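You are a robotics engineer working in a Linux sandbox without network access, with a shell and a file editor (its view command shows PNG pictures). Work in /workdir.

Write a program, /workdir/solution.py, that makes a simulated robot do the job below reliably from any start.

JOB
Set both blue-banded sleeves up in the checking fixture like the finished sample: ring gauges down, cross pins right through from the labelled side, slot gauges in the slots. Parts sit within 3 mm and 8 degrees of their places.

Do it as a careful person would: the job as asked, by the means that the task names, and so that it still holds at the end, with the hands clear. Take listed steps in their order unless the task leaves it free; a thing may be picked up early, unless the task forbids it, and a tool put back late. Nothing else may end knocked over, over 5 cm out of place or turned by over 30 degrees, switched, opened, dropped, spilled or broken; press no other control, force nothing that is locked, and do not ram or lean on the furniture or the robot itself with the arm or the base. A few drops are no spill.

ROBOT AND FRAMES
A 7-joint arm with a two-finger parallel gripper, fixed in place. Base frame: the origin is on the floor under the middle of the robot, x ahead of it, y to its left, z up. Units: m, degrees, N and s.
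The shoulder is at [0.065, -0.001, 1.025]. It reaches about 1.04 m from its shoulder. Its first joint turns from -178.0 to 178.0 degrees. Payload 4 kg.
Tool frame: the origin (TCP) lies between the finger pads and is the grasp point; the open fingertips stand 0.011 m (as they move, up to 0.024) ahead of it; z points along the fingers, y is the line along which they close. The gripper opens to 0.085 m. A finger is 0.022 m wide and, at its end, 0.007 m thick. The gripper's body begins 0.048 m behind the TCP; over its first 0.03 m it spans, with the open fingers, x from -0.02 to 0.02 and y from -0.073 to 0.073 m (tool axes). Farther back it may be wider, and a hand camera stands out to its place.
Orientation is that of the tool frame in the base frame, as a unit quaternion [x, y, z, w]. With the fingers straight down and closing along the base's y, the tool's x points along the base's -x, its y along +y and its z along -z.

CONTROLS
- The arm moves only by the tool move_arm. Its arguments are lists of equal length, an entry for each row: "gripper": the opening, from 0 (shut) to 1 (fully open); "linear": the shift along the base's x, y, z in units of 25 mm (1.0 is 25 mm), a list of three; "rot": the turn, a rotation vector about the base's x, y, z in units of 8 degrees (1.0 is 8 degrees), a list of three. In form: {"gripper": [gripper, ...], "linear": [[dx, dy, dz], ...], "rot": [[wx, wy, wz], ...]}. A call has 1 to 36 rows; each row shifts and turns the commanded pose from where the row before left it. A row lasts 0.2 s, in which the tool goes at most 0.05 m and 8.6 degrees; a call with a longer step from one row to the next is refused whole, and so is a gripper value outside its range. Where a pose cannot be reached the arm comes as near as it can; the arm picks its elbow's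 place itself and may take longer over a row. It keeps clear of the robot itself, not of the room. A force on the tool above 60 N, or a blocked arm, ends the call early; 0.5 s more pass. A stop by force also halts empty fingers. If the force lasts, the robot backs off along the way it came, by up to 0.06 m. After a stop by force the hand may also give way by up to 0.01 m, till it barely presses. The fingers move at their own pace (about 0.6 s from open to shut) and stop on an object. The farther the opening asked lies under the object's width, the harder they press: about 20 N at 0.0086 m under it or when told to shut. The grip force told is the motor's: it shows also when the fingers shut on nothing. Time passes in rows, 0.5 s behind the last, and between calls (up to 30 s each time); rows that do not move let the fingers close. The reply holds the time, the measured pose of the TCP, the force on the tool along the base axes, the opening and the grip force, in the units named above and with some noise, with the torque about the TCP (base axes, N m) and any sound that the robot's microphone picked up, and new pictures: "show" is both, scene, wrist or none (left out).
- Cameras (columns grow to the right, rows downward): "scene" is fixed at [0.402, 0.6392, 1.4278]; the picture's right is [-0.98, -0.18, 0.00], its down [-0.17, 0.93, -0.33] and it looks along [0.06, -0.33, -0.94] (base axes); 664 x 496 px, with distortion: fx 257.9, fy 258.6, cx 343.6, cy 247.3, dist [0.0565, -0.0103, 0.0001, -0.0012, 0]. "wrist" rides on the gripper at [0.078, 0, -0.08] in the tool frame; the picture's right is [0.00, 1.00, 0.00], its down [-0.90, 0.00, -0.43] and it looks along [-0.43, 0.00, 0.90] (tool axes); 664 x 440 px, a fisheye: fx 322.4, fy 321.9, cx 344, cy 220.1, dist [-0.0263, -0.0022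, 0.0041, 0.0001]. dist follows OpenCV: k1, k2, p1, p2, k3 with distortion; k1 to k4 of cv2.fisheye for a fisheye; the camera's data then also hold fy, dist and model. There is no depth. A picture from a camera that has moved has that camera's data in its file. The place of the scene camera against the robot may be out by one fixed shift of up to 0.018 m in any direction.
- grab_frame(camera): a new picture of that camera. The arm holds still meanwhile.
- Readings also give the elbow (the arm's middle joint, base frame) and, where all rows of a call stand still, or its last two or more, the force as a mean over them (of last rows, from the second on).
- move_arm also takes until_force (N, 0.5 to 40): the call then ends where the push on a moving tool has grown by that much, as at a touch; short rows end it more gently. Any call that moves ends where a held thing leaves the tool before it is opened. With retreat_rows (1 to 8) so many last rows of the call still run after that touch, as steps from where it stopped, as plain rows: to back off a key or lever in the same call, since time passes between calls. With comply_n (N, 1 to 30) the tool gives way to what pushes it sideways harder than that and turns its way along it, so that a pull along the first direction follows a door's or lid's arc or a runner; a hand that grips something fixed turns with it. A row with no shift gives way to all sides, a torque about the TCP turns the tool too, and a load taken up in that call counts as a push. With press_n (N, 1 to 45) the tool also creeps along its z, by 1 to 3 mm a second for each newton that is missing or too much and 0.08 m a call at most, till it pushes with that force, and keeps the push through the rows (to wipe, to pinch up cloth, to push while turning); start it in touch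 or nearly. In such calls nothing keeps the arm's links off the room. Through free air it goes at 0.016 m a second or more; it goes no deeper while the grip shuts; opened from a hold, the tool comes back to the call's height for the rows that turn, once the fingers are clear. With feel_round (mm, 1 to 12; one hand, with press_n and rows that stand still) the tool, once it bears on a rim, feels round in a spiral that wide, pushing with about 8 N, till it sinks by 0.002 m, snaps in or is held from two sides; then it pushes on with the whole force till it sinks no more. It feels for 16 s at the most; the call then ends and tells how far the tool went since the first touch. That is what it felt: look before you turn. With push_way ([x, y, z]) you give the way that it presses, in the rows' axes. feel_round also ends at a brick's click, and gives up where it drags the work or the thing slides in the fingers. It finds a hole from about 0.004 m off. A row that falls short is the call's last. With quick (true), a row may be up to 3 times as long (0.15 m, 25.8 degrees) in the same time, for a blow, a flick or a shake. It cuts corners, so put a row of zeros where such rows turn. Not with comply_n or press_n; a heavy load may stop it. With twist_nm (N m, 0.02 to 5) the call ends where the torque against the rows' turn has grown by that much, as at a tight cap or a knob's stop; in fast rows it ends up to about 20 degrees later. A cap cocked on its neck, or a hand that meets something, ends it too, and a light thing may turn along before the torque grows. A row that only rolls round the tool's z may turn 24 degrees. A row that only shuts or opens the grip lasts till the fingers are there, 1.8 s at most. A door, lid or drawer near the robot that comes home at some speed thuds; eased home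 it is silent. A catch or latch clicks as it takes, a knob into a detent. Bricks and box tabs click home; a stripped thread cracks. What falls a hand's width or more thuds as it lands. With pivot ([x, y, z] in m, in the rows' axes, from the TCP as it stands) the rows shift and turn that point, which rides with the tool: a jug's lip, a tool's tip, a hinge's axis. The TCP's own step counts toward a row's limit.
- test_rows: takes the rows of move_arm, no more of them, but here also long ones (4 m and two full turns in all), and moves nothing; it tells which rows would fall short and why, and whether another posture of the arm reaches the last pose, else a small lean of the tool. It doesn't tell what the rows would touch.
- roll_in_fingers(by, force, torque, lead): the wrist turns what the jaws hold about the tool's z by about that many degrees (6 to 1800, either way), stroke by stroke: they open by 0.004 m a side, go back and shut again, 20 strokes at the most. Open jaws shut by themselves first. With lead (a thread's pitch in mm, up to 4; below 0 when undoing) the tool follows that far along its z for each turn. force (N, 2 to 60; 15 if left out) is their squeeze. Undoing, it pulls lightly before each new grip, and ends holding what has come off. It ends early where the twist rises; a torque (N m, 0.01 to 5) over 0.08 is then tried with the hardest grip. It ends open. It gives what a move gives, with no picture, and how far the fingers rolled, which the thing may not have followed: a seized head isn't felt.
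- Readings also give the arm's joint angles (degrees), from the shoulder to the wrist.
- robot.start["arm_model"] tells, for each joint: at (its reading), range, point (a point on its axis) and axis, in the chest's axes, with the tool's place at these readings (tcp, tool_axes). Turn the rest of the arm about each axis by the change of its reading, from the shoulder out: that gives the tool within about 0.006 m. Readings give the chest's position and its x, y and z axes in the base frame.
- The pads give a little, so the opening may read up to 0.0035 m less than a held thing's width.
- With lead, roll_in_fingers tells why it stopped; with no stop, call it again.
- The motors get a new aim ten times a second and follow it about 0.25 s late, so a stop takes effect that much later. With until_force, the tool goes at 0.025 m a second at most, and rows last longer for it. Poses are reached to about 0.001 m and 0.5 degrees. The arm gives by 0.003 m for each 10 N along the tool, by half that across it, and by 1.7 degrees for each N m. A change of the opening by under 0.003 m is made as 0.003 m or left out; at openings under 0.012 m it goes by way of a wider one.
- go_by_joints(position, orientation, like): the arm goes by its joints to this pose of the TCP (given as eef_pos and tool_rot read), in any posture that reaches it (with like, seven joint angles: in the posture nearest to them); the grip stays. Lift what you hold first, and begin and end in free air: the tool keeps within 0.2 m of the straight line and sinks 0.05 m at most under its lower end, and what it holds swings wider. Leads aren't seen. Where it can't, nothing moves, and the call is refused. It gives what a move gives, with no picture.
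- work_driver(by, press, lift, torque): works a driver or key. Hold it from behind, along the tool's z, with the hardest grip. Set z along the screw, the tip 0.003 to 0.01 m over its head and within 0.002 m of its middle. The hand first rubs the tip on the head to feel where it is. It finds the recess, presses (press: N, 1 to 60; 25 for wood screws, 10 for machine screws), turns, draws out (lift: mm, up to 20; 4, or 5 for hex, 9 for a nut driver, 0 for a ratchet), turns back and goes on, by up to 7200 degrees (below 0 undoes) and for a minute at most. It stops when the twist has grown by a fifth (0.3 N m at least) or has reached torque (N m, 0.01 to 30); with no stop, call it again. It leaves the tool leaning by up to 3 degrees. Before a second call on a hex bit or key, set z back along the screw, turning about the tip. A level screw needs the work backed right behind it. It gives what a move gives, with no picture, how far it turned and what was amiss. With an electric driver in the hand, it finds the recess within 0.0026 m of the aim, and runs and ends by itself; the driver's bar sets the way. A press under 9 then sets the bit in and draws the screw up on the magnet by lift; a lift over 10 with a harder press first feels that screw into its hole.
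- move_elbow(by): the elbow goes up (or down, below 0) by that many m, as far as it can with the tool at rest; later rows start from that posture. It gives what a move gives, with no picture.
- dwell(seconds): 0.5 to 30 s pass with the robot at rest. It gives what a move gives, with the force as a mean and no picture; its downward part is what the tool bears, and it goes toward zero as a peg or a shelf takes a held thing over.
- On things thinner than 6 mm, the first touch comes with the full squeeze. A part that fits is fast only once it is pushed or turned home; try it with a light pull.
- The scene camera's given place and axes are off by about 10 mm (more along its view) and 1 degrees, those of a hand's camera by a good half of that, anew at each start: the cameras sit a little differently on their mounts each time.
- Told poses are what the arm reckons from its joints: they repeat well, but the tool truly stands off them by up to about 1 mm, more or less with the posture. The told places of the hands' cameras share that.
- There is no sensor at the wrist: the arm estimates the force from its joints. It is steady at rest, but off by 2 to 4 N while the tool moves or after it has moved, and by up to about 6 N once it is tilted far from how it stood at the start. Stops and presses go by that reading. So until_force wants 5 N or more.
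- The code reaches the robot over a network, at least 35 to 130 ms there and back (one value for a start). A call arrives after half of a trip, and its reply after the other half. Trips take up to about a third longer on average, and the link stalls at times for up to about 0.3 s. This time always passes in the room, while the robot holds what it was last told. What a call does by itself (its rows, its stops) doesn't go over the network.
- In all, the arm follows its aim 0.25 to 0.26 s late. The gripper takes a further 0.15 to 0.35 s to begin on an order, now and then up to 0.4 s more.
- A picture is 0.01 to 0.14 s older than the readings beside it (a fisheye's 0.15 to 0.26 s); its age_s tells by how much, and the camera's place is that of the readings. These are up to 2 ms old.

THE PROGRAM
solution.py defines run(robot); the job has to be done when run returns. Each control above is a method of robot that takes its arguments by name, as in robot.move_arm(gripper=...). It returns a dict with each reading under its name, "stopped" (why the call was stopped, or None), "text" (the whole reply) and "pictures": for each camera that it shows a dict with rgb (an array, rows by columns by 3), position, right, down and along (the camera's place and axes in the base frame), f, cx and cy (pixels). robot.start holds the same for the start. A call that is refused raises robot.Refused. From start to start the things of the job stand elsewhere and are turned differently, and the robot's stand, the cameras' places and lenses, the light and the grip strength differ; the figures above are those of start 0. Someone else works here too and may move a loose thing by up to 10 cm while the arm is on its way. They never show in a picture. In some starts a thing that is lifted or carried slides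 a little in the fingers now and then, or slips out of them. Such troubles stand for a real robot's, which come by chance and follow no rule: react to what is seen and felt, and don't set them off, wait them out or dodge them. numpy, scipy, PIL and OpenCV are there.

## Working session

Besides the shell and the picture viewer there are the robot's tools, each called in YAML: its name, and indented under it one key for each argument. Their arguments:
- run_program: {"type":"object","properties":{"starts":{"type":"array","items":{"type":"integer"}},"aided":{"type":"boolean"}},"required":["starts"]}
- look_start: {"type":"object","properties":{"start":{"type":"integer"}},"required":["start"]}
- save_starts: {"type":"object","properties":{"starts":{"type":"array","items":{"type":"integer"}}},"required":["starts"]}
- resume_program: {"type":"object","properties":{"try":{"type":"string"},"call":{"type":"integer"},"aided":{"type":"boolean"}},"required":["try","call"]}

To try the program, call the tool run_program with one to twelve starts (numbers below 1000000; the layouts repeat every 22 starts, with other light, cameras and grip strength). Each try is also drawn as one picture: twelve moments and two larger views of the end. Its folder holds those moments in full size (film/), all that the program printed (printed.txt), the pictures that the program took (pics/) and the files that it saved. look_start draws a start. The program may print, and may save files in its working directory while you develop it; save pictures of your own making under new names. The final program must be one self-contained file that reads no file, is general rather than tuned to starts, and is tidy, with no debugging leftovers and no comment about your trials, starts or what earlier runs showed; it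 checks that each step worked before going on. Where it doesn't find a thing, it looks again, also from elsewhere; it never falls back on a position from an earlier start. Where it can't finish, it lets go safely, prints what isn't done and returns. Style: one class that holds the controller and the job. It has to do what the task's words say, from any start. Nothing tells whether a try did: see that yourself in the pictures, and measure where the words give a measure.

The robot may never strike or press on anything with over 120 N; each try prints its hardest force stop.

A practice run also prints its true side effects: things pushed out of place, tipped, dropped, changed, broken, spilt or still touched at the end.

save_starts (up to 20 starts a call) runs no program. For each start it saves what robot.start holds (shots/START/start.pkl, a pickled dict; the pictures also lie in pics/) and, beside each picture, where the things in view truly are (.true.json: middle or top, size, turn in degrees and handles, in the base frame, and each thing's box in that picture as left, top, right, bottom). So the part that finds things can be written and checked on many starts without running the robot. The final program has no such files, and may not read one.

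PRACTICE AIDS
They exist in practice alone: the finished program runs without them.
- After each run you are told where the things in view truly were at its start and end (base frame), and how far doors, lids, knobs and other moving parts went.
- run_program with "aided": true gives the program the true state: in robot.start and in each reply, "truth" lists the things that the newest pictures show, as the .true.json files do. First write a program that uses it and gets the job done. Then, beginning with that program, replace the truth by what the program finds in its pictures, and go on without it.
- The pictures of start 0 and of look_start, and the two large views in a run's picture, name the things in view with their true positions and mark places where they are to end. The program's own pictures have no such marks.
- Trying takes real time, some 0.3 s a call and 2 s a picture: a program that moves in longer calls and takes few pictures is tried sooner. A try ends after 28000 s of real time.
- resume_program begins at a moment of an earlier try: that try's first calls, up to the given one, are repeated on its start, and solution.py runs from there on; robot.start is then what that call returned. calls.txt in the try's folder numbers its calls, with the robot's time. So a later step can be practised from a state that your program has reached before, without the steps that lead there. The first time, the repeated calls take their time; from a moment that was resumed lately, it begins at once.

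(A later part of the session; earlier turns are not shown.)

View /workdir/v/m0.png

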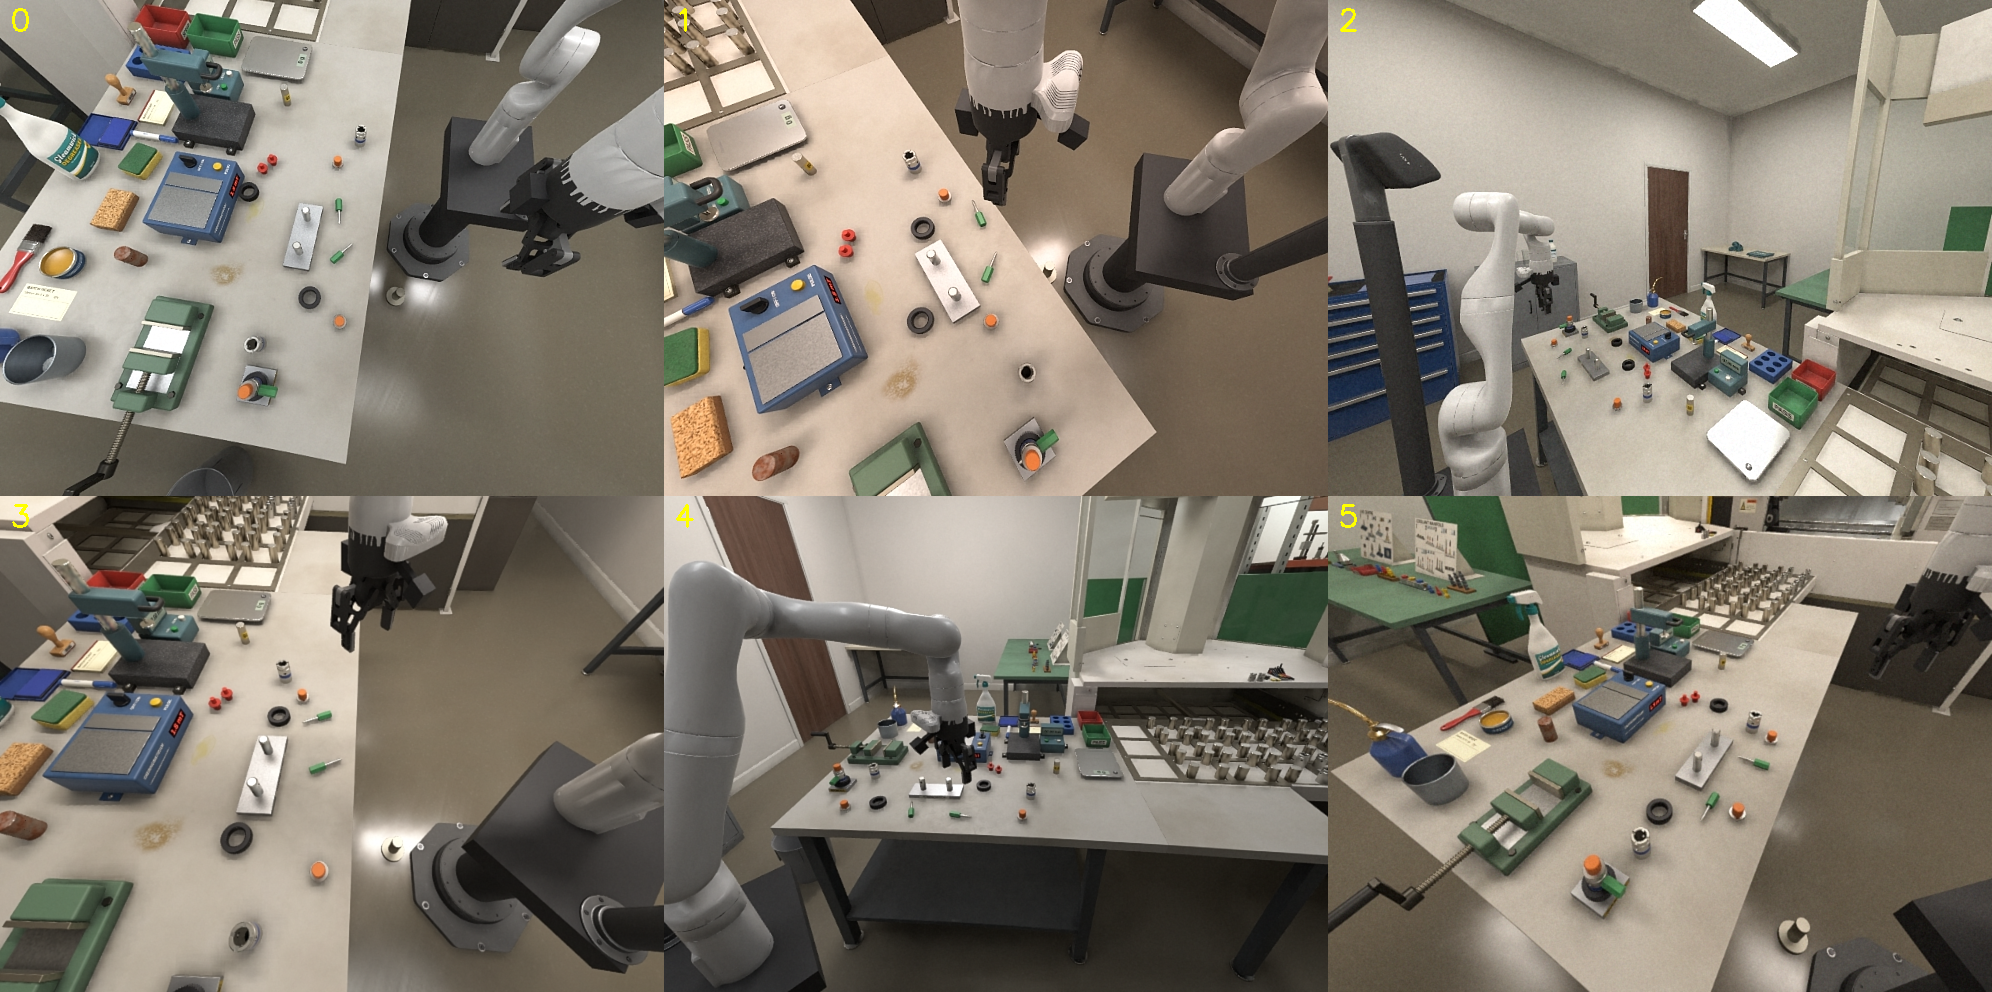

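View /workdir/v/m6.png

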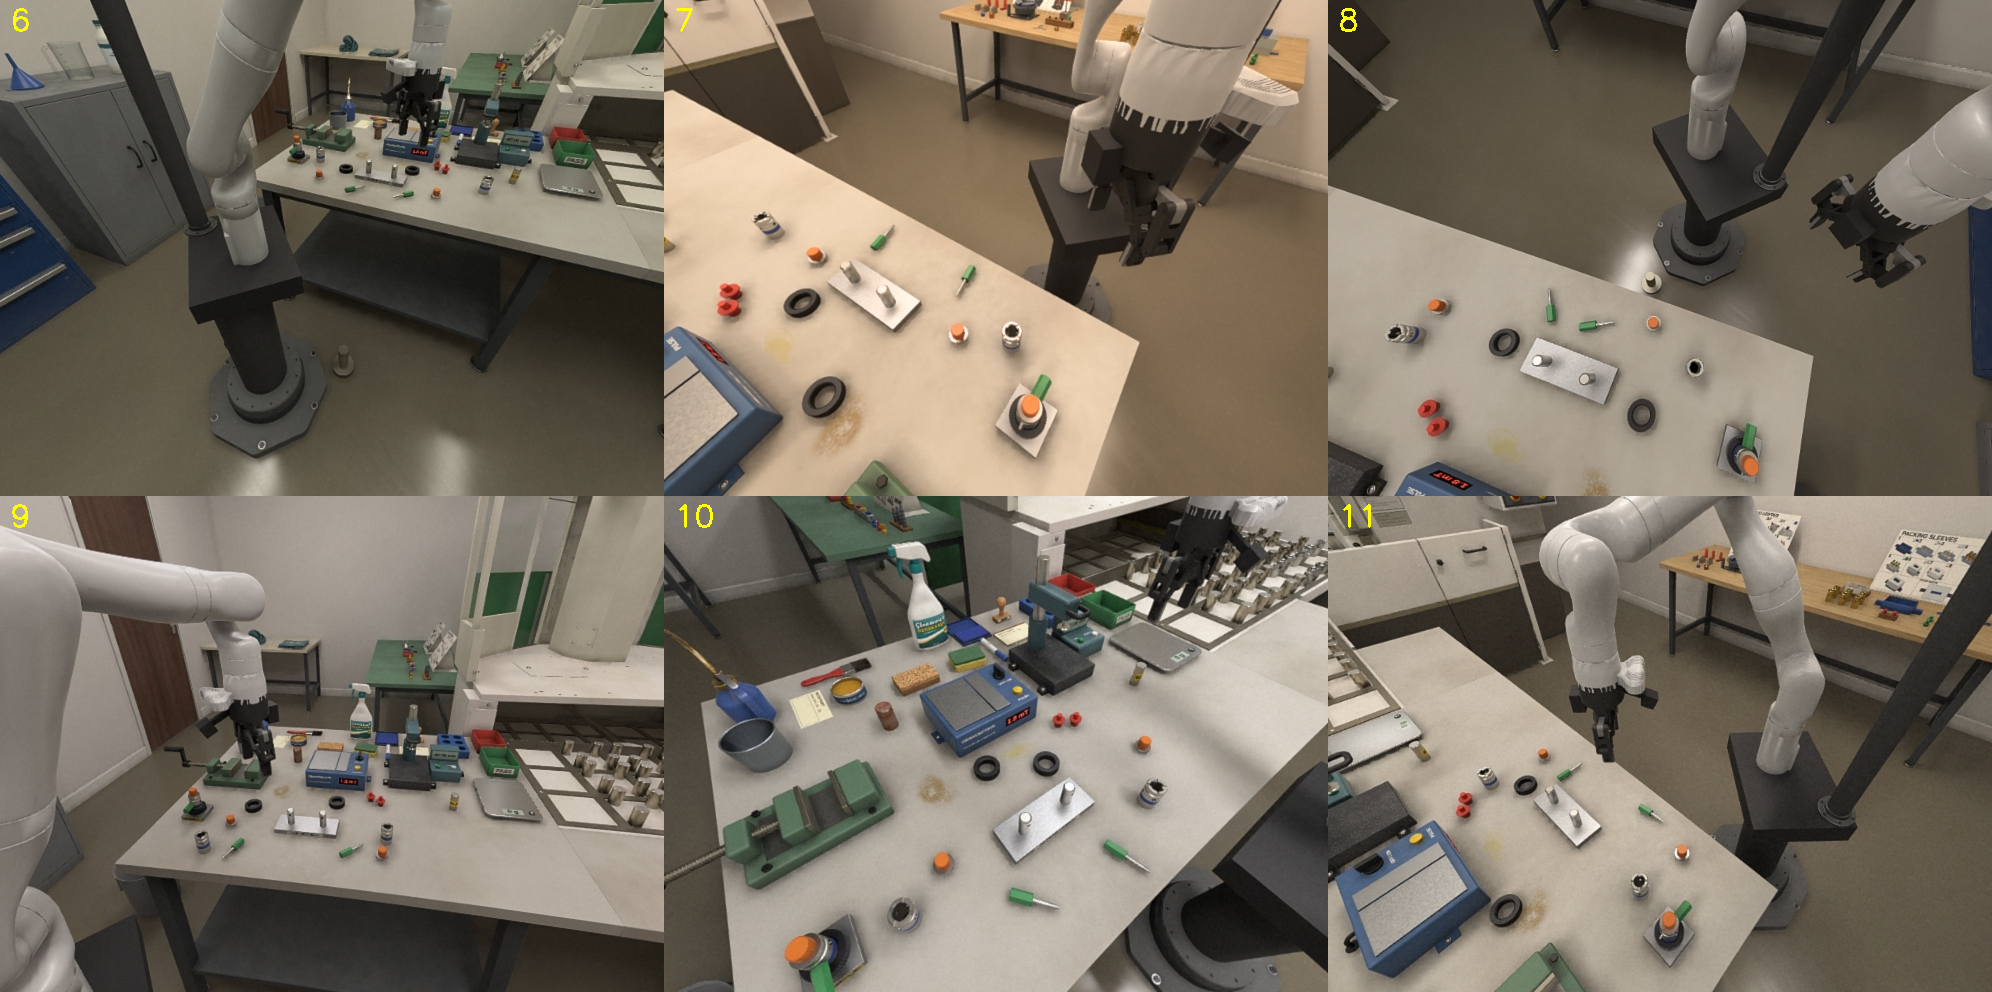

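```bash
cd /workdir; cat > base.py <<'EOF'
import numpy as np, pickle, cv2
from scipy.spatial.transform import Rotation as Rot
def rz(a): return Rot.from_euler('z',a,degrees=True).as_matrix()
def down(yaw=0,pitch=0):
    """tool x along rz(yaw)*(-x); pitch about the tool's y"""
    return rz(yaw)@np.diag([-1.,1,-1])@Rot.from_euler('y',pitch,degrees=True).as_matrix()
CAMP=np.array([0.078,0,-0.08]); CAMA=np.array([-0.43,0,0.9027])
class B:
    def __init__(s,robot):
        s.r=robot; s.last=robot.start; s.g=1.0; s.log=[]
    @property
    def p(s): return np.array(s.last['eef_pos'])
    @property
    def R(s): return Rot.from_quat(s.last['tool_rot']).as_matrix()
    def go(s,p=None,R=None,g=None,step=0.04,rstep=8,hold=1,**kw):
        p=s.p if p is None else np.array(p); R=s.R if R is None else R
        if g is not None: s.g=g
        d=p-s.p; w=Rot.from_matrix(R@s.R.T).as_rotvec(degrees=True)
        n=int(max(1,np.ceil(np.linalg.norm(d)/step),np.ceil(np.linalg.norm(w)/rstep)))
        lin=[list(d/n/0.025)]*n+[[0,0,0]]*hold; rot=[list(w/n/8)]*n+[[0,0,0]]*hold
        for i in range(0,len(lin),36):
            s.last=s.r.move_arm(gripper=[s.g]*len(lin[i:i+36]),linear=lin[i:i+36],rot=rot[i:i+36],**kw)
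            if s.last['stopped']: print('STOP',s.last['stopped']); break
        return s.last
    def pic(s,name,cam='wrist'):
        o=s.r.grab_frame(camera=cam)
        s.log.append((name,{k:v for k,v in o.items()},dict(s.last,pictures=None)))
        return o
    def save(s,n='log.pkl'): pickle.dump(s.log,open(n,'wb'))
    def view(s,name,target,yaw,pitch,dist):
        R=down(yaw,pitch); p=np.array(target)-R@(CAMA*dist+CAMP)
        s.go(p,R,hold=2); print(name,np.round(p,4),s.last['eef_pos'],s.last['joint angles'])
        return s.pic(name)
EOF
cat base.py > solution.py; cat >> solution.py <<'EOF'
def run(robot):
    b=B(robot)
    print(robot.start.get('truth'))
    fx=np.array([0.587,0.332,0.78]); sm=np.array([0.333,0.601,0.79])
    o=b.view('fix_high',fx,45,20,0.40)
    print(o['text']); print(o.keys()); print(b.last['text'])
    b.view('fix_mid',fx,45,0,0.25)
    b.view('fix_low',fx,45,-25,0.20)
    post=fx+rz(-45)@[0.045,0,0]
    b.view('post_low',post,45,-35,0.17)
    b.view('post_top',post,45,25,0.18)
    b.go(b.p+[0,0,0.1])
    b.view('samp_mid',sm,45,0,0.25)
    b.view('samp_a',sm,45,-35,0.18)
    b.view('samp_top',sm,45,25,0.18)
    b.view('samp_b',sm,100,-10,0.2)
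    b.view('samp_b2',sm,130,-35,0.18)
    b.go(b.p+[0,0,0.1])
    b.view('samp_c',sm,200,-10,0.2)
    b.go(b.p+[0,0,0.1],down(100))
    sl=np.array([0.37,0.485,0.77])
    b.view('sl_top',sl,45,25,0.18)
    b.view('sl_a',sl,45,0,0.18)
    b.view('sl_b',sl,45,-35,0.16)
    sg=np.array([0.464,0.403,0.75])
    b.view('sg_a',sg,45,0,0.17)
    b.view('sg_b',sg,45,-40,0.16)
    pn=np.array([0.495,0.28,0.745])
    b.view('pin_a',pn,45,0,0.17)
    b.view('pin_b',pn,45,-35,0.16)
    b.go(b.p+[0,0,0.1])
    b.view('ring',[0.615,0.433,0.745],45,0,0.2)
    b.save()
EOF
```

```text
(no output)
```

run_program:
  starts: [1]
  aided: true

```text
start 1: the program ran to its end; ended at 47 s after 42 calls; force stops 0; side effects: none; picture: runs/003_start1/film.png
truly, at the start (base frame, m): ring gauge middle [0.615, 0.433, 0.744], turned 42.0 degrees; blue-banded sleeve middle [0.37, 0.485, 0.764], turned 156.0 degrees; cross pin middle [0.495, 0.28, 0.743], turned 173.0 degrees; slot gauge middle [0.464, 0.403, 0.75], turned -146.0 degrees; ring gauge middle [0.683, 0.22, 0.744], turned 120.0 degrees; blue-banded sleeve middle [0.762, 0.051, 0.764], turned 88.0 degrees; cross pin middle [0.562, 0.147, 0.743], turned -145.0 degrees; slot gauge middle [0.656, 0.121, 0.75], turned -101.0 degrees; checking fixture middle [0.587, 0.332, 0.768], turned -45.0 degrees
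truly, at the end (base frame, m): ring gauge middle [0.615, 0.433, 0.744], turned 42.0 degrees; blue-banded sleeve middle [0.37, 0.485, 0.764], turned 156.0 degrees; cross pin middle [0.495, 0.28, 0.743], turned 173.0 degrees; slot gauge middle [0.464, 0.403, 0.75], turned -146.0 degrees; ring gauge middle [0.683, 0.22, 0.744], turned 120.0 degrees; cross pin middle [0.562, 0.147, 0.743], turned -145.0 degrees; slot gauge middle [0.656, 0.121, 0.75], turned -101.0 degrees; checking fixture middle [0.587, 0.332, 0.768], turned -45.0 degrees; pulse button middle [0.858, 0.422, 0.81], slid to -0.0 (shut 0.0, open 0.004); bore plug middle [0.834, 0.318, 0.753], turned -135.0 degrees; bore plug middle [0.845, 0.279, 0.753], turned -135.0 degrees; demagnetiser power switch middle [0.911, 0.475, 0.816], turned to 0.0 degrees (shut 0.0, open 60.0); glued sample middle [0.333, 0.602, 0.784], turned -45.0 degrees; rusty blank middle [0.771, 0.714, 0.765], turned -135.0 degrees; vice jaw middle [0.508, 0.751, 0.784], slid to 0.0 (shut 0.0, open 0.036); sanding block middle [0.933, 0.707, 0.75], turned -45.0 degrees
truly, parts that move: pulse button slides from 0 (shut) to 4 (open) mm: -0 at the start, -0 to -0 on the way, -0 at the end; demagnetiser power switch turns from 0 (shut) to 60 (open) degrees: 0 at the start, 0 to 0 on the way, 0 at the end; comparator head slides from 0 (shut) to 42 (open) mm: 0.3 at the start, 0.3 to 0.3 on the way, 0.3 at the end; vice jaw slides from 0 (shut) to 36 (open) mm: 0 at the start, 0 to 0 on the way, 0 at the end; vice crank turns from 0 (shut) to 3240 (open) degrees: 0 at the start, 0 to 0 on the way, 0 at the end
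49, 0.2936, 1.0624] [26.9, 52.9, -25.0, 23.9, 20.3, 117.5, 170.6]
taken
dict_keys(['stopped', 'text', 'taken', 'truth', 'pictures'])
time_s: 1.9
eef_pos: [0.5449, 0.2936, 1.0624]
tool_rot: [-0.238, 0.965, -0.041, -0.1]
force: [0.5, -1.5, 0.0]
ft_torque: [0.24, 0.12, -0.01]
gripper_width: 0.0853
grip_force: 0.1
joint angles: [26.9, 52.9, -25.0, 23.9, 20.3, 117.5, 170.6]
elbow: [0.36, 0.145, 1.281]
out of reach, approached as far as the arm can: row 5 (row 5: joint 6 at its end (1 is at the shoulder); short by 0.017 m and 5.0 degrees)
joints allow a turn about the tool's z of: [360.0, 0.0]
chest position: [0.0, 0.0, 1.025]
chest axes: [[1.0, 0.0, 0.0], [0.0, 1.0, 0.0], [0.0, 0.0, 1.0]]
fix_mid [0.5661 0.3111 0.9257] [0.5656, 0.3114, 0.9254] [14.7, 49.9, -39.4, 61.6, 29.8, 77.7, 175.1]
fix_low [0.5518 0.2968 0.8677] [0.5527, 0.2971, 0.8679] [-4.0, 44.5, -50.1, 101.7, 57.1, 31.4, 149.9]
post_low [0.5919 0.2732 0.843 ] [0.5913, 0.2731, 0.8428] [-3.0, 43.4, -34.0, 107.6, 73.0, 6.7, 137.3]
post_top [0.6439 0.3252 0.8545] [0.629, 0.3102, 0.8506] [15.7, 77.4, -80.6, 34.0, 74.5, 102.9, 175.3]
samp_mid [0.3121 0.5801 0.9357] [0.3117, 0.5808, 0.9351] [46.2, 70.3, -88.6, 47.6, 74.3, 102.1, 129.7]
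samp_a [0.2999 0.5679 0.8579] [0.3001, 0.5675, 0.8577] [35.3, 69.3, -79.7, 101.5, 107.1, 77.4, 84.0]
samp_top [0.358  0.626  0.8645] [0.3416, 0.6097, 0.863] [63.7, 79.8, -89.9, 2.3, 85.9, 109.3, 158.1]
samp_b [0.3374 0.576  0.8876] [0.3389, 0.5784, 0.8859] [37.1, 82.1, -106.2, 62.1, 90.6, 99.3, 175.4]
samp_b2 [0.3631 0.5651 0.8579] [0.3402, 0.5773, 0.8849] [36.9, 82.2, -106.1, 62.3, 90.5, 99.2, 175.3]
samp_c [0.3568 0.6097 0.8876] [0.3403, 0.5767, 0.8952] [36.8, 81.2, -106.4, 61.9, 89.7, 99.5, 175.5]
sl_top [0.395  0.51   0.8445] [0.3894, 0.5158, 0.8506] [53.3, 81.1, -72.6, 7.1, 65.7, 117.6, 168.4]
sl_a [0.3704 0.4854 0.8525] [0.3708, 0.4857, 0.8524] [28.0, 69.1, -77.6, 71.9, 66.2, 85.4, 128.4]
sl_b [0.3492 0.4642 0.8281] [0.3496, 0.4642, 0.8276] [22.4, 61.2, -69.4, 118.1, 110.9, 63.4, 74.9]
sg_a [0.4675 0.4065 0.8235] [0.4673, 0.4065, 0.8229] [15.4, 70.0, -74.2, 74.0, 66.1, 81.0, 140.5]
sg_b [0.4397 0.3787 0.8053] [0.4402, 0.3783, 0.8065] [3.0, 64.2, -66.0, 125.9, 128.6, 56.1, 76.7]
pin_a [0.4985 0.2835 0.8185] [0.4979, 0.2833, 0.8179] [-0.5, 63.8, -69.1, 87.3, 61.5, 72.4, 147.6]
pin_b [0.4742 0.2592 0.8031] [0.4748, 0.2602, 0.8026] [-18.4, 62.7, -68.1, 129.3, 122.9, 44.9, 94.5]
ring [0.6093 0.4273 0.8455] [0.6096, 0.4278, 0.8462] [27.0, 74.7, -64.9, 29.4, 61.3, 91.8, 171.7]
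```

```bash
cd /workdir; ls runs/003_start1 runs/003_start1/pics; head -c 1500 runs/003_start1/printed.txt; cat > mont.py <<'EOF'
import pickle,sys,cv2,numpy as np
def mont(ims,cols,out):
    h=max(i.shape[0] for i in ims); w=max(i.shape[1] for i in ims)
    ims=[cv2.copyMakeBorder(i,0,h-i.shape[0],0,w-i.shape[1],cv2.BORDER_CONSTANT) for i in ims]
    while len(ims)%cols: ims.append(np.zeros_like(ims[0]))
    cv2.imwrite(out,np.vstack([np.hstack(ims[i:i+cols]) for i in range(0,len(ims),cols)]))
def crop(im,c,r,z,name=''):
    M=np.array([[z,0,z*(r-c[0])],[0,z,z*(r-c[1])]],float)
    o=cv2.warpAffine(im,M,(int(2*r*z),int(2*r*z)),flags=cv2.INTER_CUBIC)
    cv2.putText(o,name,(5,20),0,0.6,(255,0,255),2); return o
EOF
python3 -c "
from mont import *
L=pickle.load(open('runs/003_start1/log.pkl','rb'))
D={n:o['pictures']['wrist']['rgb'][:,:,::-1].copy() for n,o,_ in L}
mont([D[k] for k in ['fix_high','fix_mid','fix_low','post_low']],2,'v/a.png')
mont([crop(D[k],(344,215),110,2.6,k) for k in ['samp_mid','samp_a','samp_top','samp_b','sl_top','sl_a']],3,'v/b.png')
mont([crop(D[k],(344,220),90,3,k) for k in ['sl_b','sg_a','sg_b','pin_a','pin_b','ring']],3,'v/c.png')
"
```

```text
runs/003_start1:
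calls.txt
film
film.png
log.pkl
pics
printed.txt
solution.py

runs/003_start1/pics:
000_scene.json
000_scene.png
000_wrist.json
000_wrist.png
002_wrist.json
002_wrist.png
004_wrist.json
004_wrist.png
007_wrist.json
007_wrist.png
009_wrist.json
009_wrist.png
011_wrist.json
011_wrist.png
015_wrist.json
015_wrist.png
018_wrist.json
018_wrist.png
020_wrist.json
020_wrist.png
023_wrist.json
023_wrist.png
025_wrist.json
025_wrist.png
028_wrist.json
028_wrist.png
032_wrist.json
032_wrist.png
034_wrist.json
034_wrist.png
036_wrist.json
036_wrist.png
039_wrist.json
039_wrist.png
041_wrist.json
041_wrist.png
044_wrist.json
044_wrist.png
046_wrist.json
046_wrist.png
050_wrist.json
050_wrist.png
[{'name': 'ring gauge', 'centre': [0.615, 0.433, 0.744], 'size': [0.056, 0.056, 0.018], 'yaw': 42.0, 'tilt': 0, 'foot_top_z': [0.735, 0.753]}, {'name': 'blue-banded sleeve', 'centre': [0.37, 0.485, 0.764], 'size': [0.034, 0.034, 0.058], 'yaw': 156.0, 'tilt': 0, 'foot_top_z': [0.735, 0.793]}, {'name': 'cross pin', 'centre': [0.495, 0.28, 0.743], 'size': [0.02, 0.078, 0.017], 'yaw': 173.0, 'tilt': 0, 'foot_top_z': [0.735, 0.752]}, {'name': 'slot gauge', 'centre': [0.464, 0.403, 0.75], 'size': [0.034, 0.034, 0.031], 'yaw': -146.0, 'tilt': 0, 'foot_top_z': [0.735, 0.766]}, {'name': 'ring gauge', 'centre': [0.683, 0.22, 0.744], 'size': [0.056, 0.056, 0.018], 'yaw': 120.0, 'tilt': 0, 'foot_top_z': [0.735, 0.753]}, {'name': 'blue-banded sleeve', 'centre': [0.762, 0.051, 0.764], 'size': [0.034, 0.034, 0.058], 'yaw': 88.0, 'tilt': 0, 'foot_top_z': [0.735, 0.793]}, {'name': 'cross pin', 'centre': [0.562, 0.147, 0.743], 'size': [0.02, 0.078, 0.017], 'yaw': -145.0, 'tilt': 0, 'foot_top_z': [0.735, 0.752]}, {'name': 'slot gauge', 'centre': [0.656, 0.121, 0.75], 'size': [0.034, 0.034, 0.031], 'yaw': -101.0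, 'tilt': 0, 'foot_top_z': [0.735, 0.766]}, {'name': 'checking fixture', 'centre': [0.587, 0.332, 0.768], 'size': [0.19, 0.07, 0.066], 'yaw': -45.0, 'tilt': 0, 'foot_top_z': [0.735, 0.801]}]
fix_high [0.5925 0.3375 1.0763] [0.5449, 0.2936, 1.0624] [26.9, 52.9, -25.0, 23.9, 20.3, 117.5, 170.6]
taken
dict_keys(['stopped', 'text', 'taken', 'truth', 'pictures'])
time_s: 1.9
eef_pos: [0.5449, 
```

View /workdir/v/a.png

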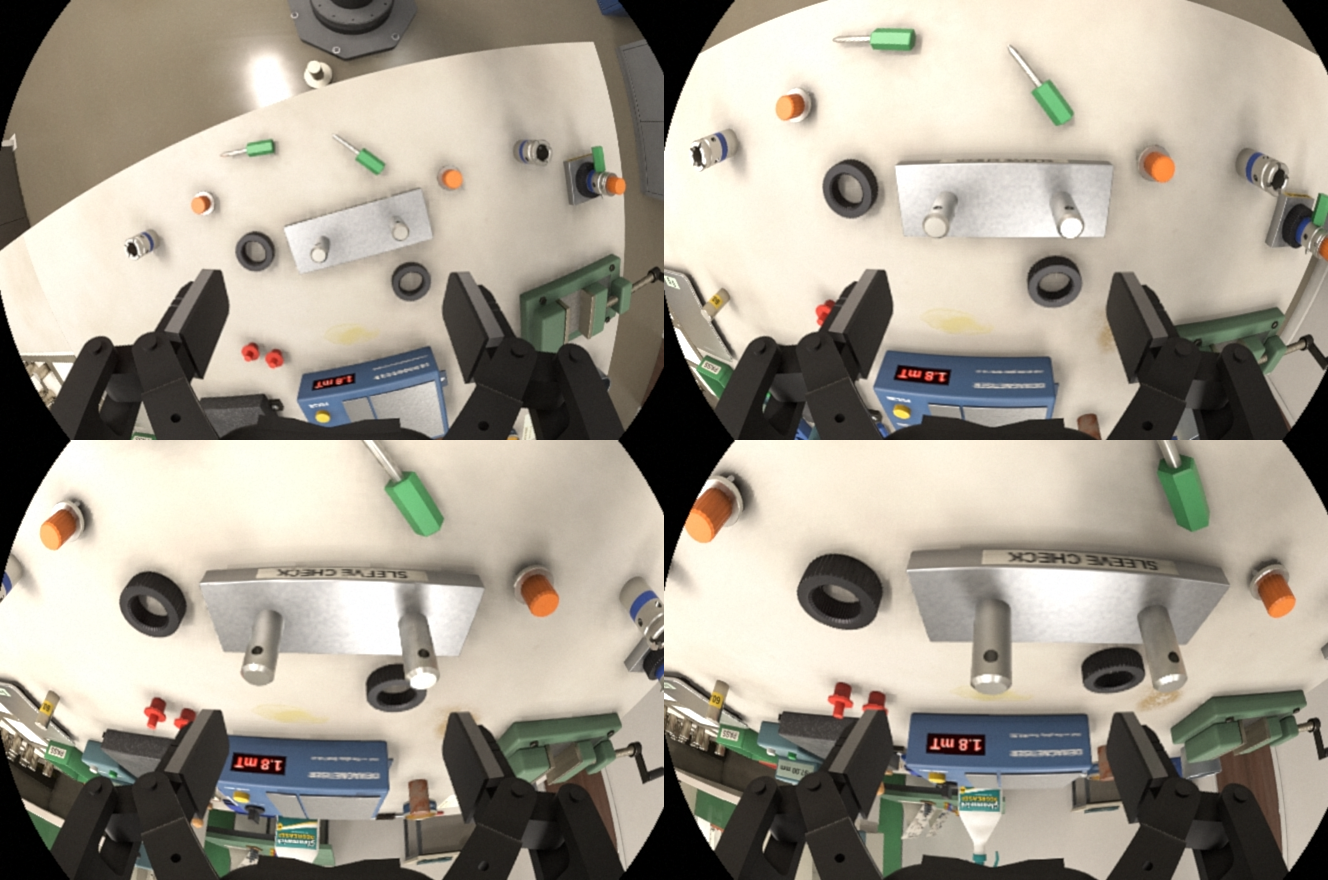

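View /workdir/v/b.png

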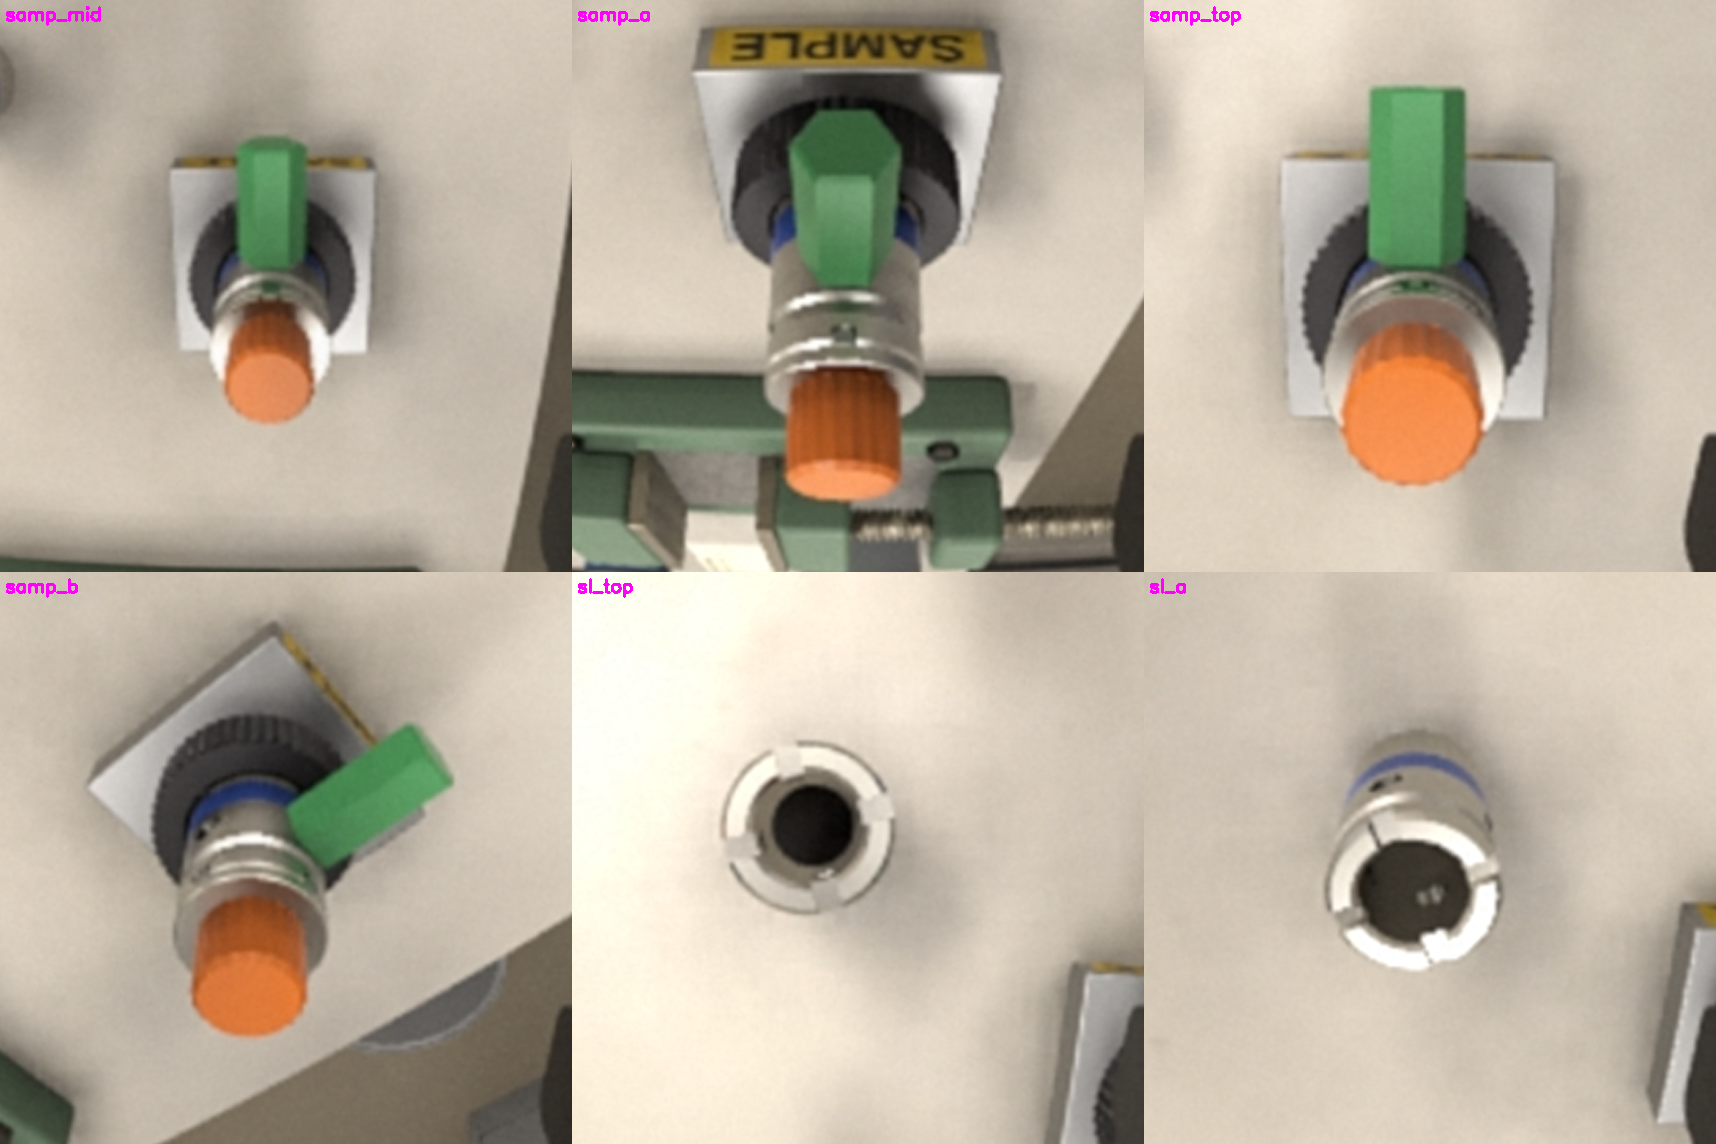

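View /workdir/v/c.png

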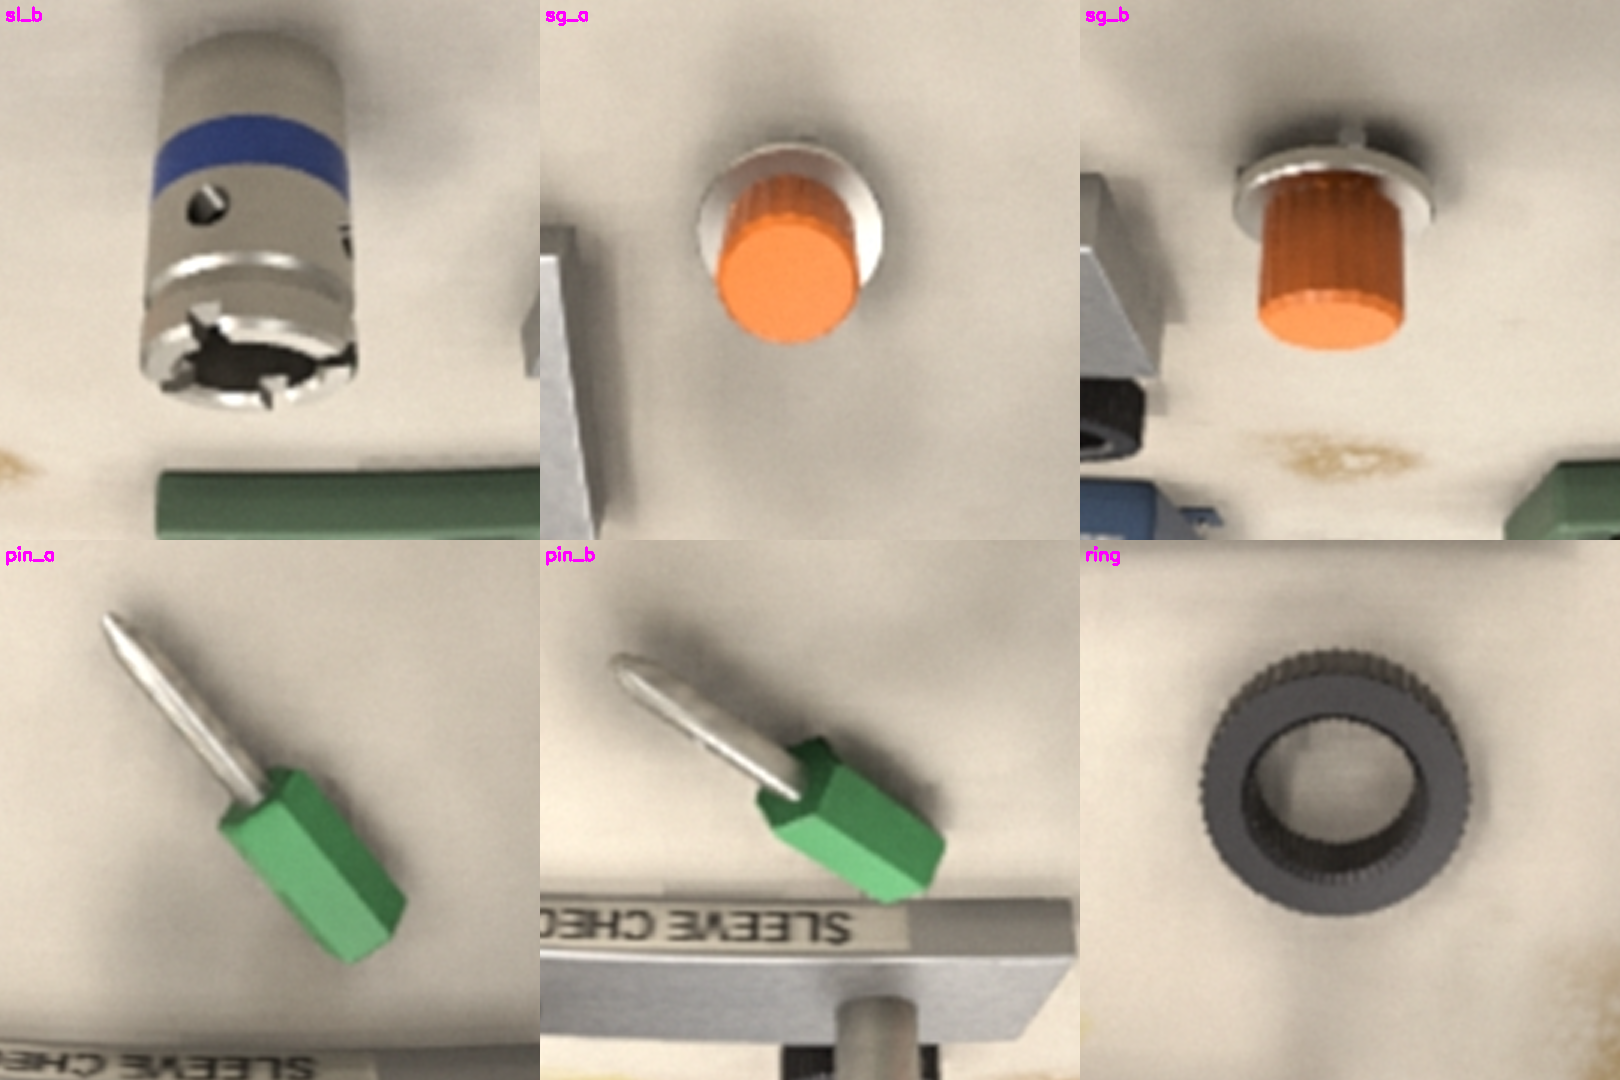

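```bash
cd /workdir; cat >> base.py <<'EOF'

class Arm:
    def __init__(s,start):
        m=start['arm_model']; s.q0=np.array(m['at']); s.lim=np.array(m['range'])
        C=np.array(start['chest axes']).T; c=np.array(start['chest position'])
        s.pt=np.array(m['point'])@C.T+c; s.ax=np.array(m['axis'])@C.T; s.ax/=np.linalg.norm(s.ax,axis=1)[:,None]
        s.tcp=C@m['tcp']+c; s.R0=C@np.array(m['tool_axes']).T
    def fk(s,q):
        R=np.eye(3); t=np.zeros(3); P=[];A=[]
        for p,a,d in zip(s.pt,s.ax,np.radians(q-s.q0)):
            P.append(R@p+t); A.append(R@a)
            Q=cv2.Rodrigues(a*d)[0]; t=t+R@(p-Q@p); R=R@Q
        return R@s.tcp+t,R@s.R0,np.array(P),np.array(A)
    def ik(s,p,R,q=None):
        if q is None:
            az=np.degrees(np.arctan2(p[1],p[0]-0.06))
            x=R[:,0]; yaw=np.degrees(np.arctan2(x[1],x[0]))
            q=np.array([az,40,0,70,0,70,(yaw-az+180)%360-180.])
        q=np.array(q,float)
        for i in range(60):
            t,Q,P,A=s.fk(q)
            e=np.r_[p-t,0.3*cv2.Rodrigues(R@Q.T)[0].ravel(),-0.02*np.radians(q[2])]
            J=np.vstack([np.cross(A,t-P).T,0.3*A.T,0.02*np.eye(7)[2]])
            d=np.linalg.solve(J.T@J+1e-4*np.eye(7),J.T@e)
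            d*=min(1,0.4/np.abs(d).max()); q=np.clip(q+np.degrees(d),s.lim[:,0]+2,s.lim[:,1]-2)
            if np.abs(d).max()<1e-4: break
        return q,np.linalg.norm(e[:6])
EOF
python3 -c "
from base import *
import json
s=pickle.load(open('shots/1/start.pkl','rb')); a=Arm(s)
L=pickle.load(open('runs/003_start1/log.pkl','rb'))
for n,o,l in L[:8]:
    t,R,_,_=a.fk(np.array(l['joint angles'])); print(n,np.round((t-l['eef_pos'])*1000,1),np.round(Rot.from_matrix(R@Rot.from_quat(l['tool_rot']).as_matrix().T).as_rotvec(degrees=True),2))
for n,o,l in L:
    c=o['pictures']['wrist']; R=Rot.from_quat(l['tool_rot']).as_matrix()
    print(n,np.round(R.T@(c['position']-l['eef_pos'])*1000,1),np.round(R.T@c['right'],4),np.round(R.T@c['along'],4),c['age_s'])
print(a.ik(np.array([0.6,0.3,0.8]),down(-135)))
print(a.ik(np.array([0.907,0.02,0.78]),down(180,-25)),a.ik(np.array([0.907,0.02,0.78]),down(180,25)))
"
python3 - <<'EOF'
import json,numpy as np
import matplotlib
EOF
```

```text
fix_high [-0.3  0.2 -0.1] [-0.13  0.03  0.07]
fix_mid [-0.1  1.   0.1] [ 0.02 -0.08  0.11]
fix_low [-0.5  0.  -0.4] [0.04 0.01 0.05]
post_low [ 0.2 -0.6 -0.3] [ 0.04  0.09 -0.05]
post_top [ 0.3 -0.1  0.6] [0.03 0.03 0.12]
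samp_mid [-0.8  0.4  0.3] [0.04 0.01 0.03]
samp_a [0.1 0.2 0.1] [ 0.06 -0.05  0.05]
samp_top [ 0.  -0.2 -0.4] [-0.15 -0.04 -0.02]
fix_high [ 76.1  -0.7 -79.6] [5.0e-04 1.0e+00 1.9e-03] [-0.4311 -0.0015  0.9024] 0.211
fix_mid [ 76.2  -0.9 -79.5] [0.0016 1.     0.0018] [-4.320e-01 -9.000e-04  9.019e-01] 0.213
fix_low [ 76.7  -0.6 -79.3] [5.e-04 1.e+00 3.e-04] [-4.320e-01 -1.000e-04  9.018e-01] 0.228
post_low [ 76.6  -0.8 -79.1] [ 8.0e-04  1.0e+00 -1.3e-03] [-0.432   0.0015  0.9019] 0.213
post_top [ 76.3  -1.5 -80. ] [2.2000e-03 1.0001e+00 1.0000e-03] [-4.311e-01  1.000e-04  9.023e-01] 0.234
samp_mid [ 76.4  -1.  -79.6] [4.0000e-04 1.0001e+00 2.0000e-04] [-0.4309  0.      0.9024] 0.21
samp_a [ 76.7  -1.1 -79.2] [ 0.0023  1.     -0.    ] [-4.321e-01  9.000e-04  9.018e-01] 0.225
samp_top [ 76.1  -0.8 -79.1] [-4.0e-04  1.0e+00  2.9e-03] [-0.4312 -0.0028  0.9023] 0.225
samp_b [ 77.4  -1.2 -79.4] [0.0013 1.     0.0012] [-4.294e-01 -6.000e-04  9.030e-01] 0.206
samp_b2 [ 77.3  -1.2 -79.2] [ 0.0015  1.     -0.    ] [-4.305e-01  7.000e-04  9.026e-01] 0.212
samp_c [ 77.2  -1.  -79.8] [3.e-04 1.e+00 9.e-04] [-4.299e-01 -8.000e-04  9.029e-01] 0.231
sl_top [ 76.2  -1.1 -79.7] [6.e-04 1.e+00 4.e-04] [-4.314e-01 -1.000e-04  9.022e-01] 0.204
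sl_a [ 76.3  -1.  -79.6] [-4.e-04  1.e+00  7.e-04] [-4.318e-01 -8.000e-04  9.020e-01] 0.212
sl_b [ 77.6  -0.8 -79.4] [3.7000e-03 1.0001e+00 9.0000e-04] [-4.339e-01  8.000e-04  9.010e-01] 0.224
sg_a [ 76.6  -1.  -79.5] [7.e-04 1.e+00 6.e-04] [-4.326e-01 -3.000e-04  9.016e-01] 0.205
sg_b [ 77.   -0.8 -79.3] [ 1.3e-03  1.0e+00 -1.0e-04] [-4.303e-01  7.000e-04  9.027e-01] 0.206
pin_a [ 76.4  -1.  -79.4] [6.0e-04 1.0e+00 1.2e-03] [-4.329e-01 -8.000e-04  9.015e-01] 0.237
pin_b [ 76.8  -1.  -79.2] [3.e-04 1.e+00 6.e-04] [-4.333e-01 -5.000e-04  9.014e-01] 0.218
ring [ 76.5  -1.  -79.5] [ 1.8e-03  1.0e+00 -4.0e-04] [-0.432   0.0011  0.9018] 0.218
(array([ 2.89046152e+01,  5.50633004e+01,  2.97533281e-03,  6.47776829e+01,
       -3.94246014e-03,  6.01577493e+01,  1.60825752e+01]), np.float64(2.7707775729237104e-08))
(array([  0.79814784, 122.68159373,   0.84082159,   4.        ,
        -1.59220229, 115.        ,  -3.74765474]), np.float64(0.6334351821183885)) (array([ 1.46983094e+00,  7.62337423e+01,  1.22523591e-03,  2.56391362e+01,
        7.84200986e-01,  5.31353931e+01, -1.81475522e+00]), np.float64(1.1487116167203056e-08))Traceback (most recent call last):
  File "<stdin>", line 2, in <module>
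ModuleNotFoundError: No module named 'matplotlib'
```

```bash
cd /workdir; cat >> base.py <<'EOF'

def yawR(yaw,tilt=0):
    """tool x (camera side) heads toward azimuth yaw; tilt>0 swings the fingers toward that side"""
    return down(yaw+180,tilt)
class B2(B):
    def __init__(s,robot):
        super().__init__(robot); s.arm=Arm(robot.start)
    def jgo(s,p,R):
        q,e=s.arm.ik(np.array(p),R)
        s.last=s.r.go_by_joints(position=list(p),orientation=list(Rot.from_matrix(R).as_quat()),like=list(q))
        print('jgo',np.round(q),e,s.last['joint angles'],s.last['time_s'])
    def shot(s,name,n=3,show='wrist'):
        s.last=s.r.move_arm(gripper=[s.g]*n,linear=[[0,0,0]]*n,rot=[[0,0,0]]*n,show=show)
        s.log.append((name,s.last)); return s.last
    def view(s,name,target,yaw,tilt,dist):
        R=yawR(yaw,tilt); p=np.array(target)-R@(CAMA*dist+CAMP)
        q,e=s.arm.ik(p,R)
        if e>1e-3: print(name,'unreachable'); return
        dq=q[6]-s.last['joint angles'][6]
        if abs(dq)>150:
            w=rz(np.sign(dq)*90)@s.R
            s.go(s.p,w)
        s.go(p,R,hold=0); s.shot(name)
        print(name,np.round((s.p-p)*1000,1),np.round(Rot.from_matrix(s.R@R.T).as_rotvec(degrees=True),2),s.last['joint angles'],np.round(q),s.last['force'])
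EOF
cat base.py > solution.py; cat >> solution.py <<'EOF'
def run(robot):
    b=B2(robot)
    fx=np.array([0.587,0.332,0.76]); sm=np.array([0.333,0.602,0.79])
    b.jgo([0.5,0.25,1.03],yawR(30))
    print(b.last['text'])
    for i in range(4):
        o=b.shot('still',1); c=o['pictures']['wrist']; print(o['time_s'],o['eef_pos'],o['tool_rot'],c['position'],c['right'],c['along'])
    b.shot('both',1,'both')
    for yaw,tilt,d in [(45,25,0.3),(45,0,0.3),(45,0,0.2),(45,25,0.2),(45,50,0.22),(90,0,0.22),(135,0,0.22),(135,25,0.22),(180,0,0.22),(180,-20,0.2),(135,-20,0.2),(45,-20,0.22),(-45,0,0.22),(-45,25,0.22),(-45,-20,0.22),(-100,0,0.22),(-125,-25,0.2)]:
        b.view(f'fix_{yaw}_{tilt}_{d}',fx,yaw,tilt,d)
    b.go(b.p+[0,0,0.1]); b.jgo([0.35,0.5,1.0],yawR(45))
    for yaw,tilt,d in [(45,25,0.2),(45,0,0.18),(135,-20,0.18),(135,-45,0.17),(135,0,0.18),(-45,-20,0.18),(-45,-45,0.17),(-100,-20,0.18)]:
        if yaw==-45 and tilt==-20: b.go(b.p+[0,0,0.1],yawR(135)); b.go(b.p,yawR(45))
        b.view(f'samp_{yaw}_{tilt}_{d}',sm,yaw,tilt,d)
    b.go(b.p+[0,0,0.1],yawR(-45)); b.jgo([0.4,0.4,1.0],yawR(45))
    sl=np.array([0.37,0.485,0.77])
    for yaw,tilt,d in [(45,25,0.17),(45,0,0.17),(45,-20,0.17),(-25,-25,0.16),(-25,0,0.15),(66,-25,0.16),(156,-25,0.16)]:
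        b.view(f'sl_{yaw}_{tilt}_{d}',sl,yaw,tilt,d)
    b.go(b.p+[0,0,0.05],yawR(100))
    sg=np.array([0.464,0.403,0.745])
    for yaw,tilt,d in [(45,25,0.17),(45,0,0.16),(34,-25,0.16),(-10,-25,0.16),(-56,-25,0.16),(-56,-45,0.17),(-100,-45,0.17)]:
        b.view(f'sg_{yaw}_{tilt}_{d}',sg,yaw,tilt,d)
    b.go(b.p+[0,0,0.1],yawR(-50))
    b.g=0.0; b.shot('closed',6)
    b.g=0.25; b.shot('g25',6)
    b.g=0.5; b.shot('g50',6)
    b.g=1; b.shot('open',6,'both')
    b.save()
EOF
```

```text
(no output)
```

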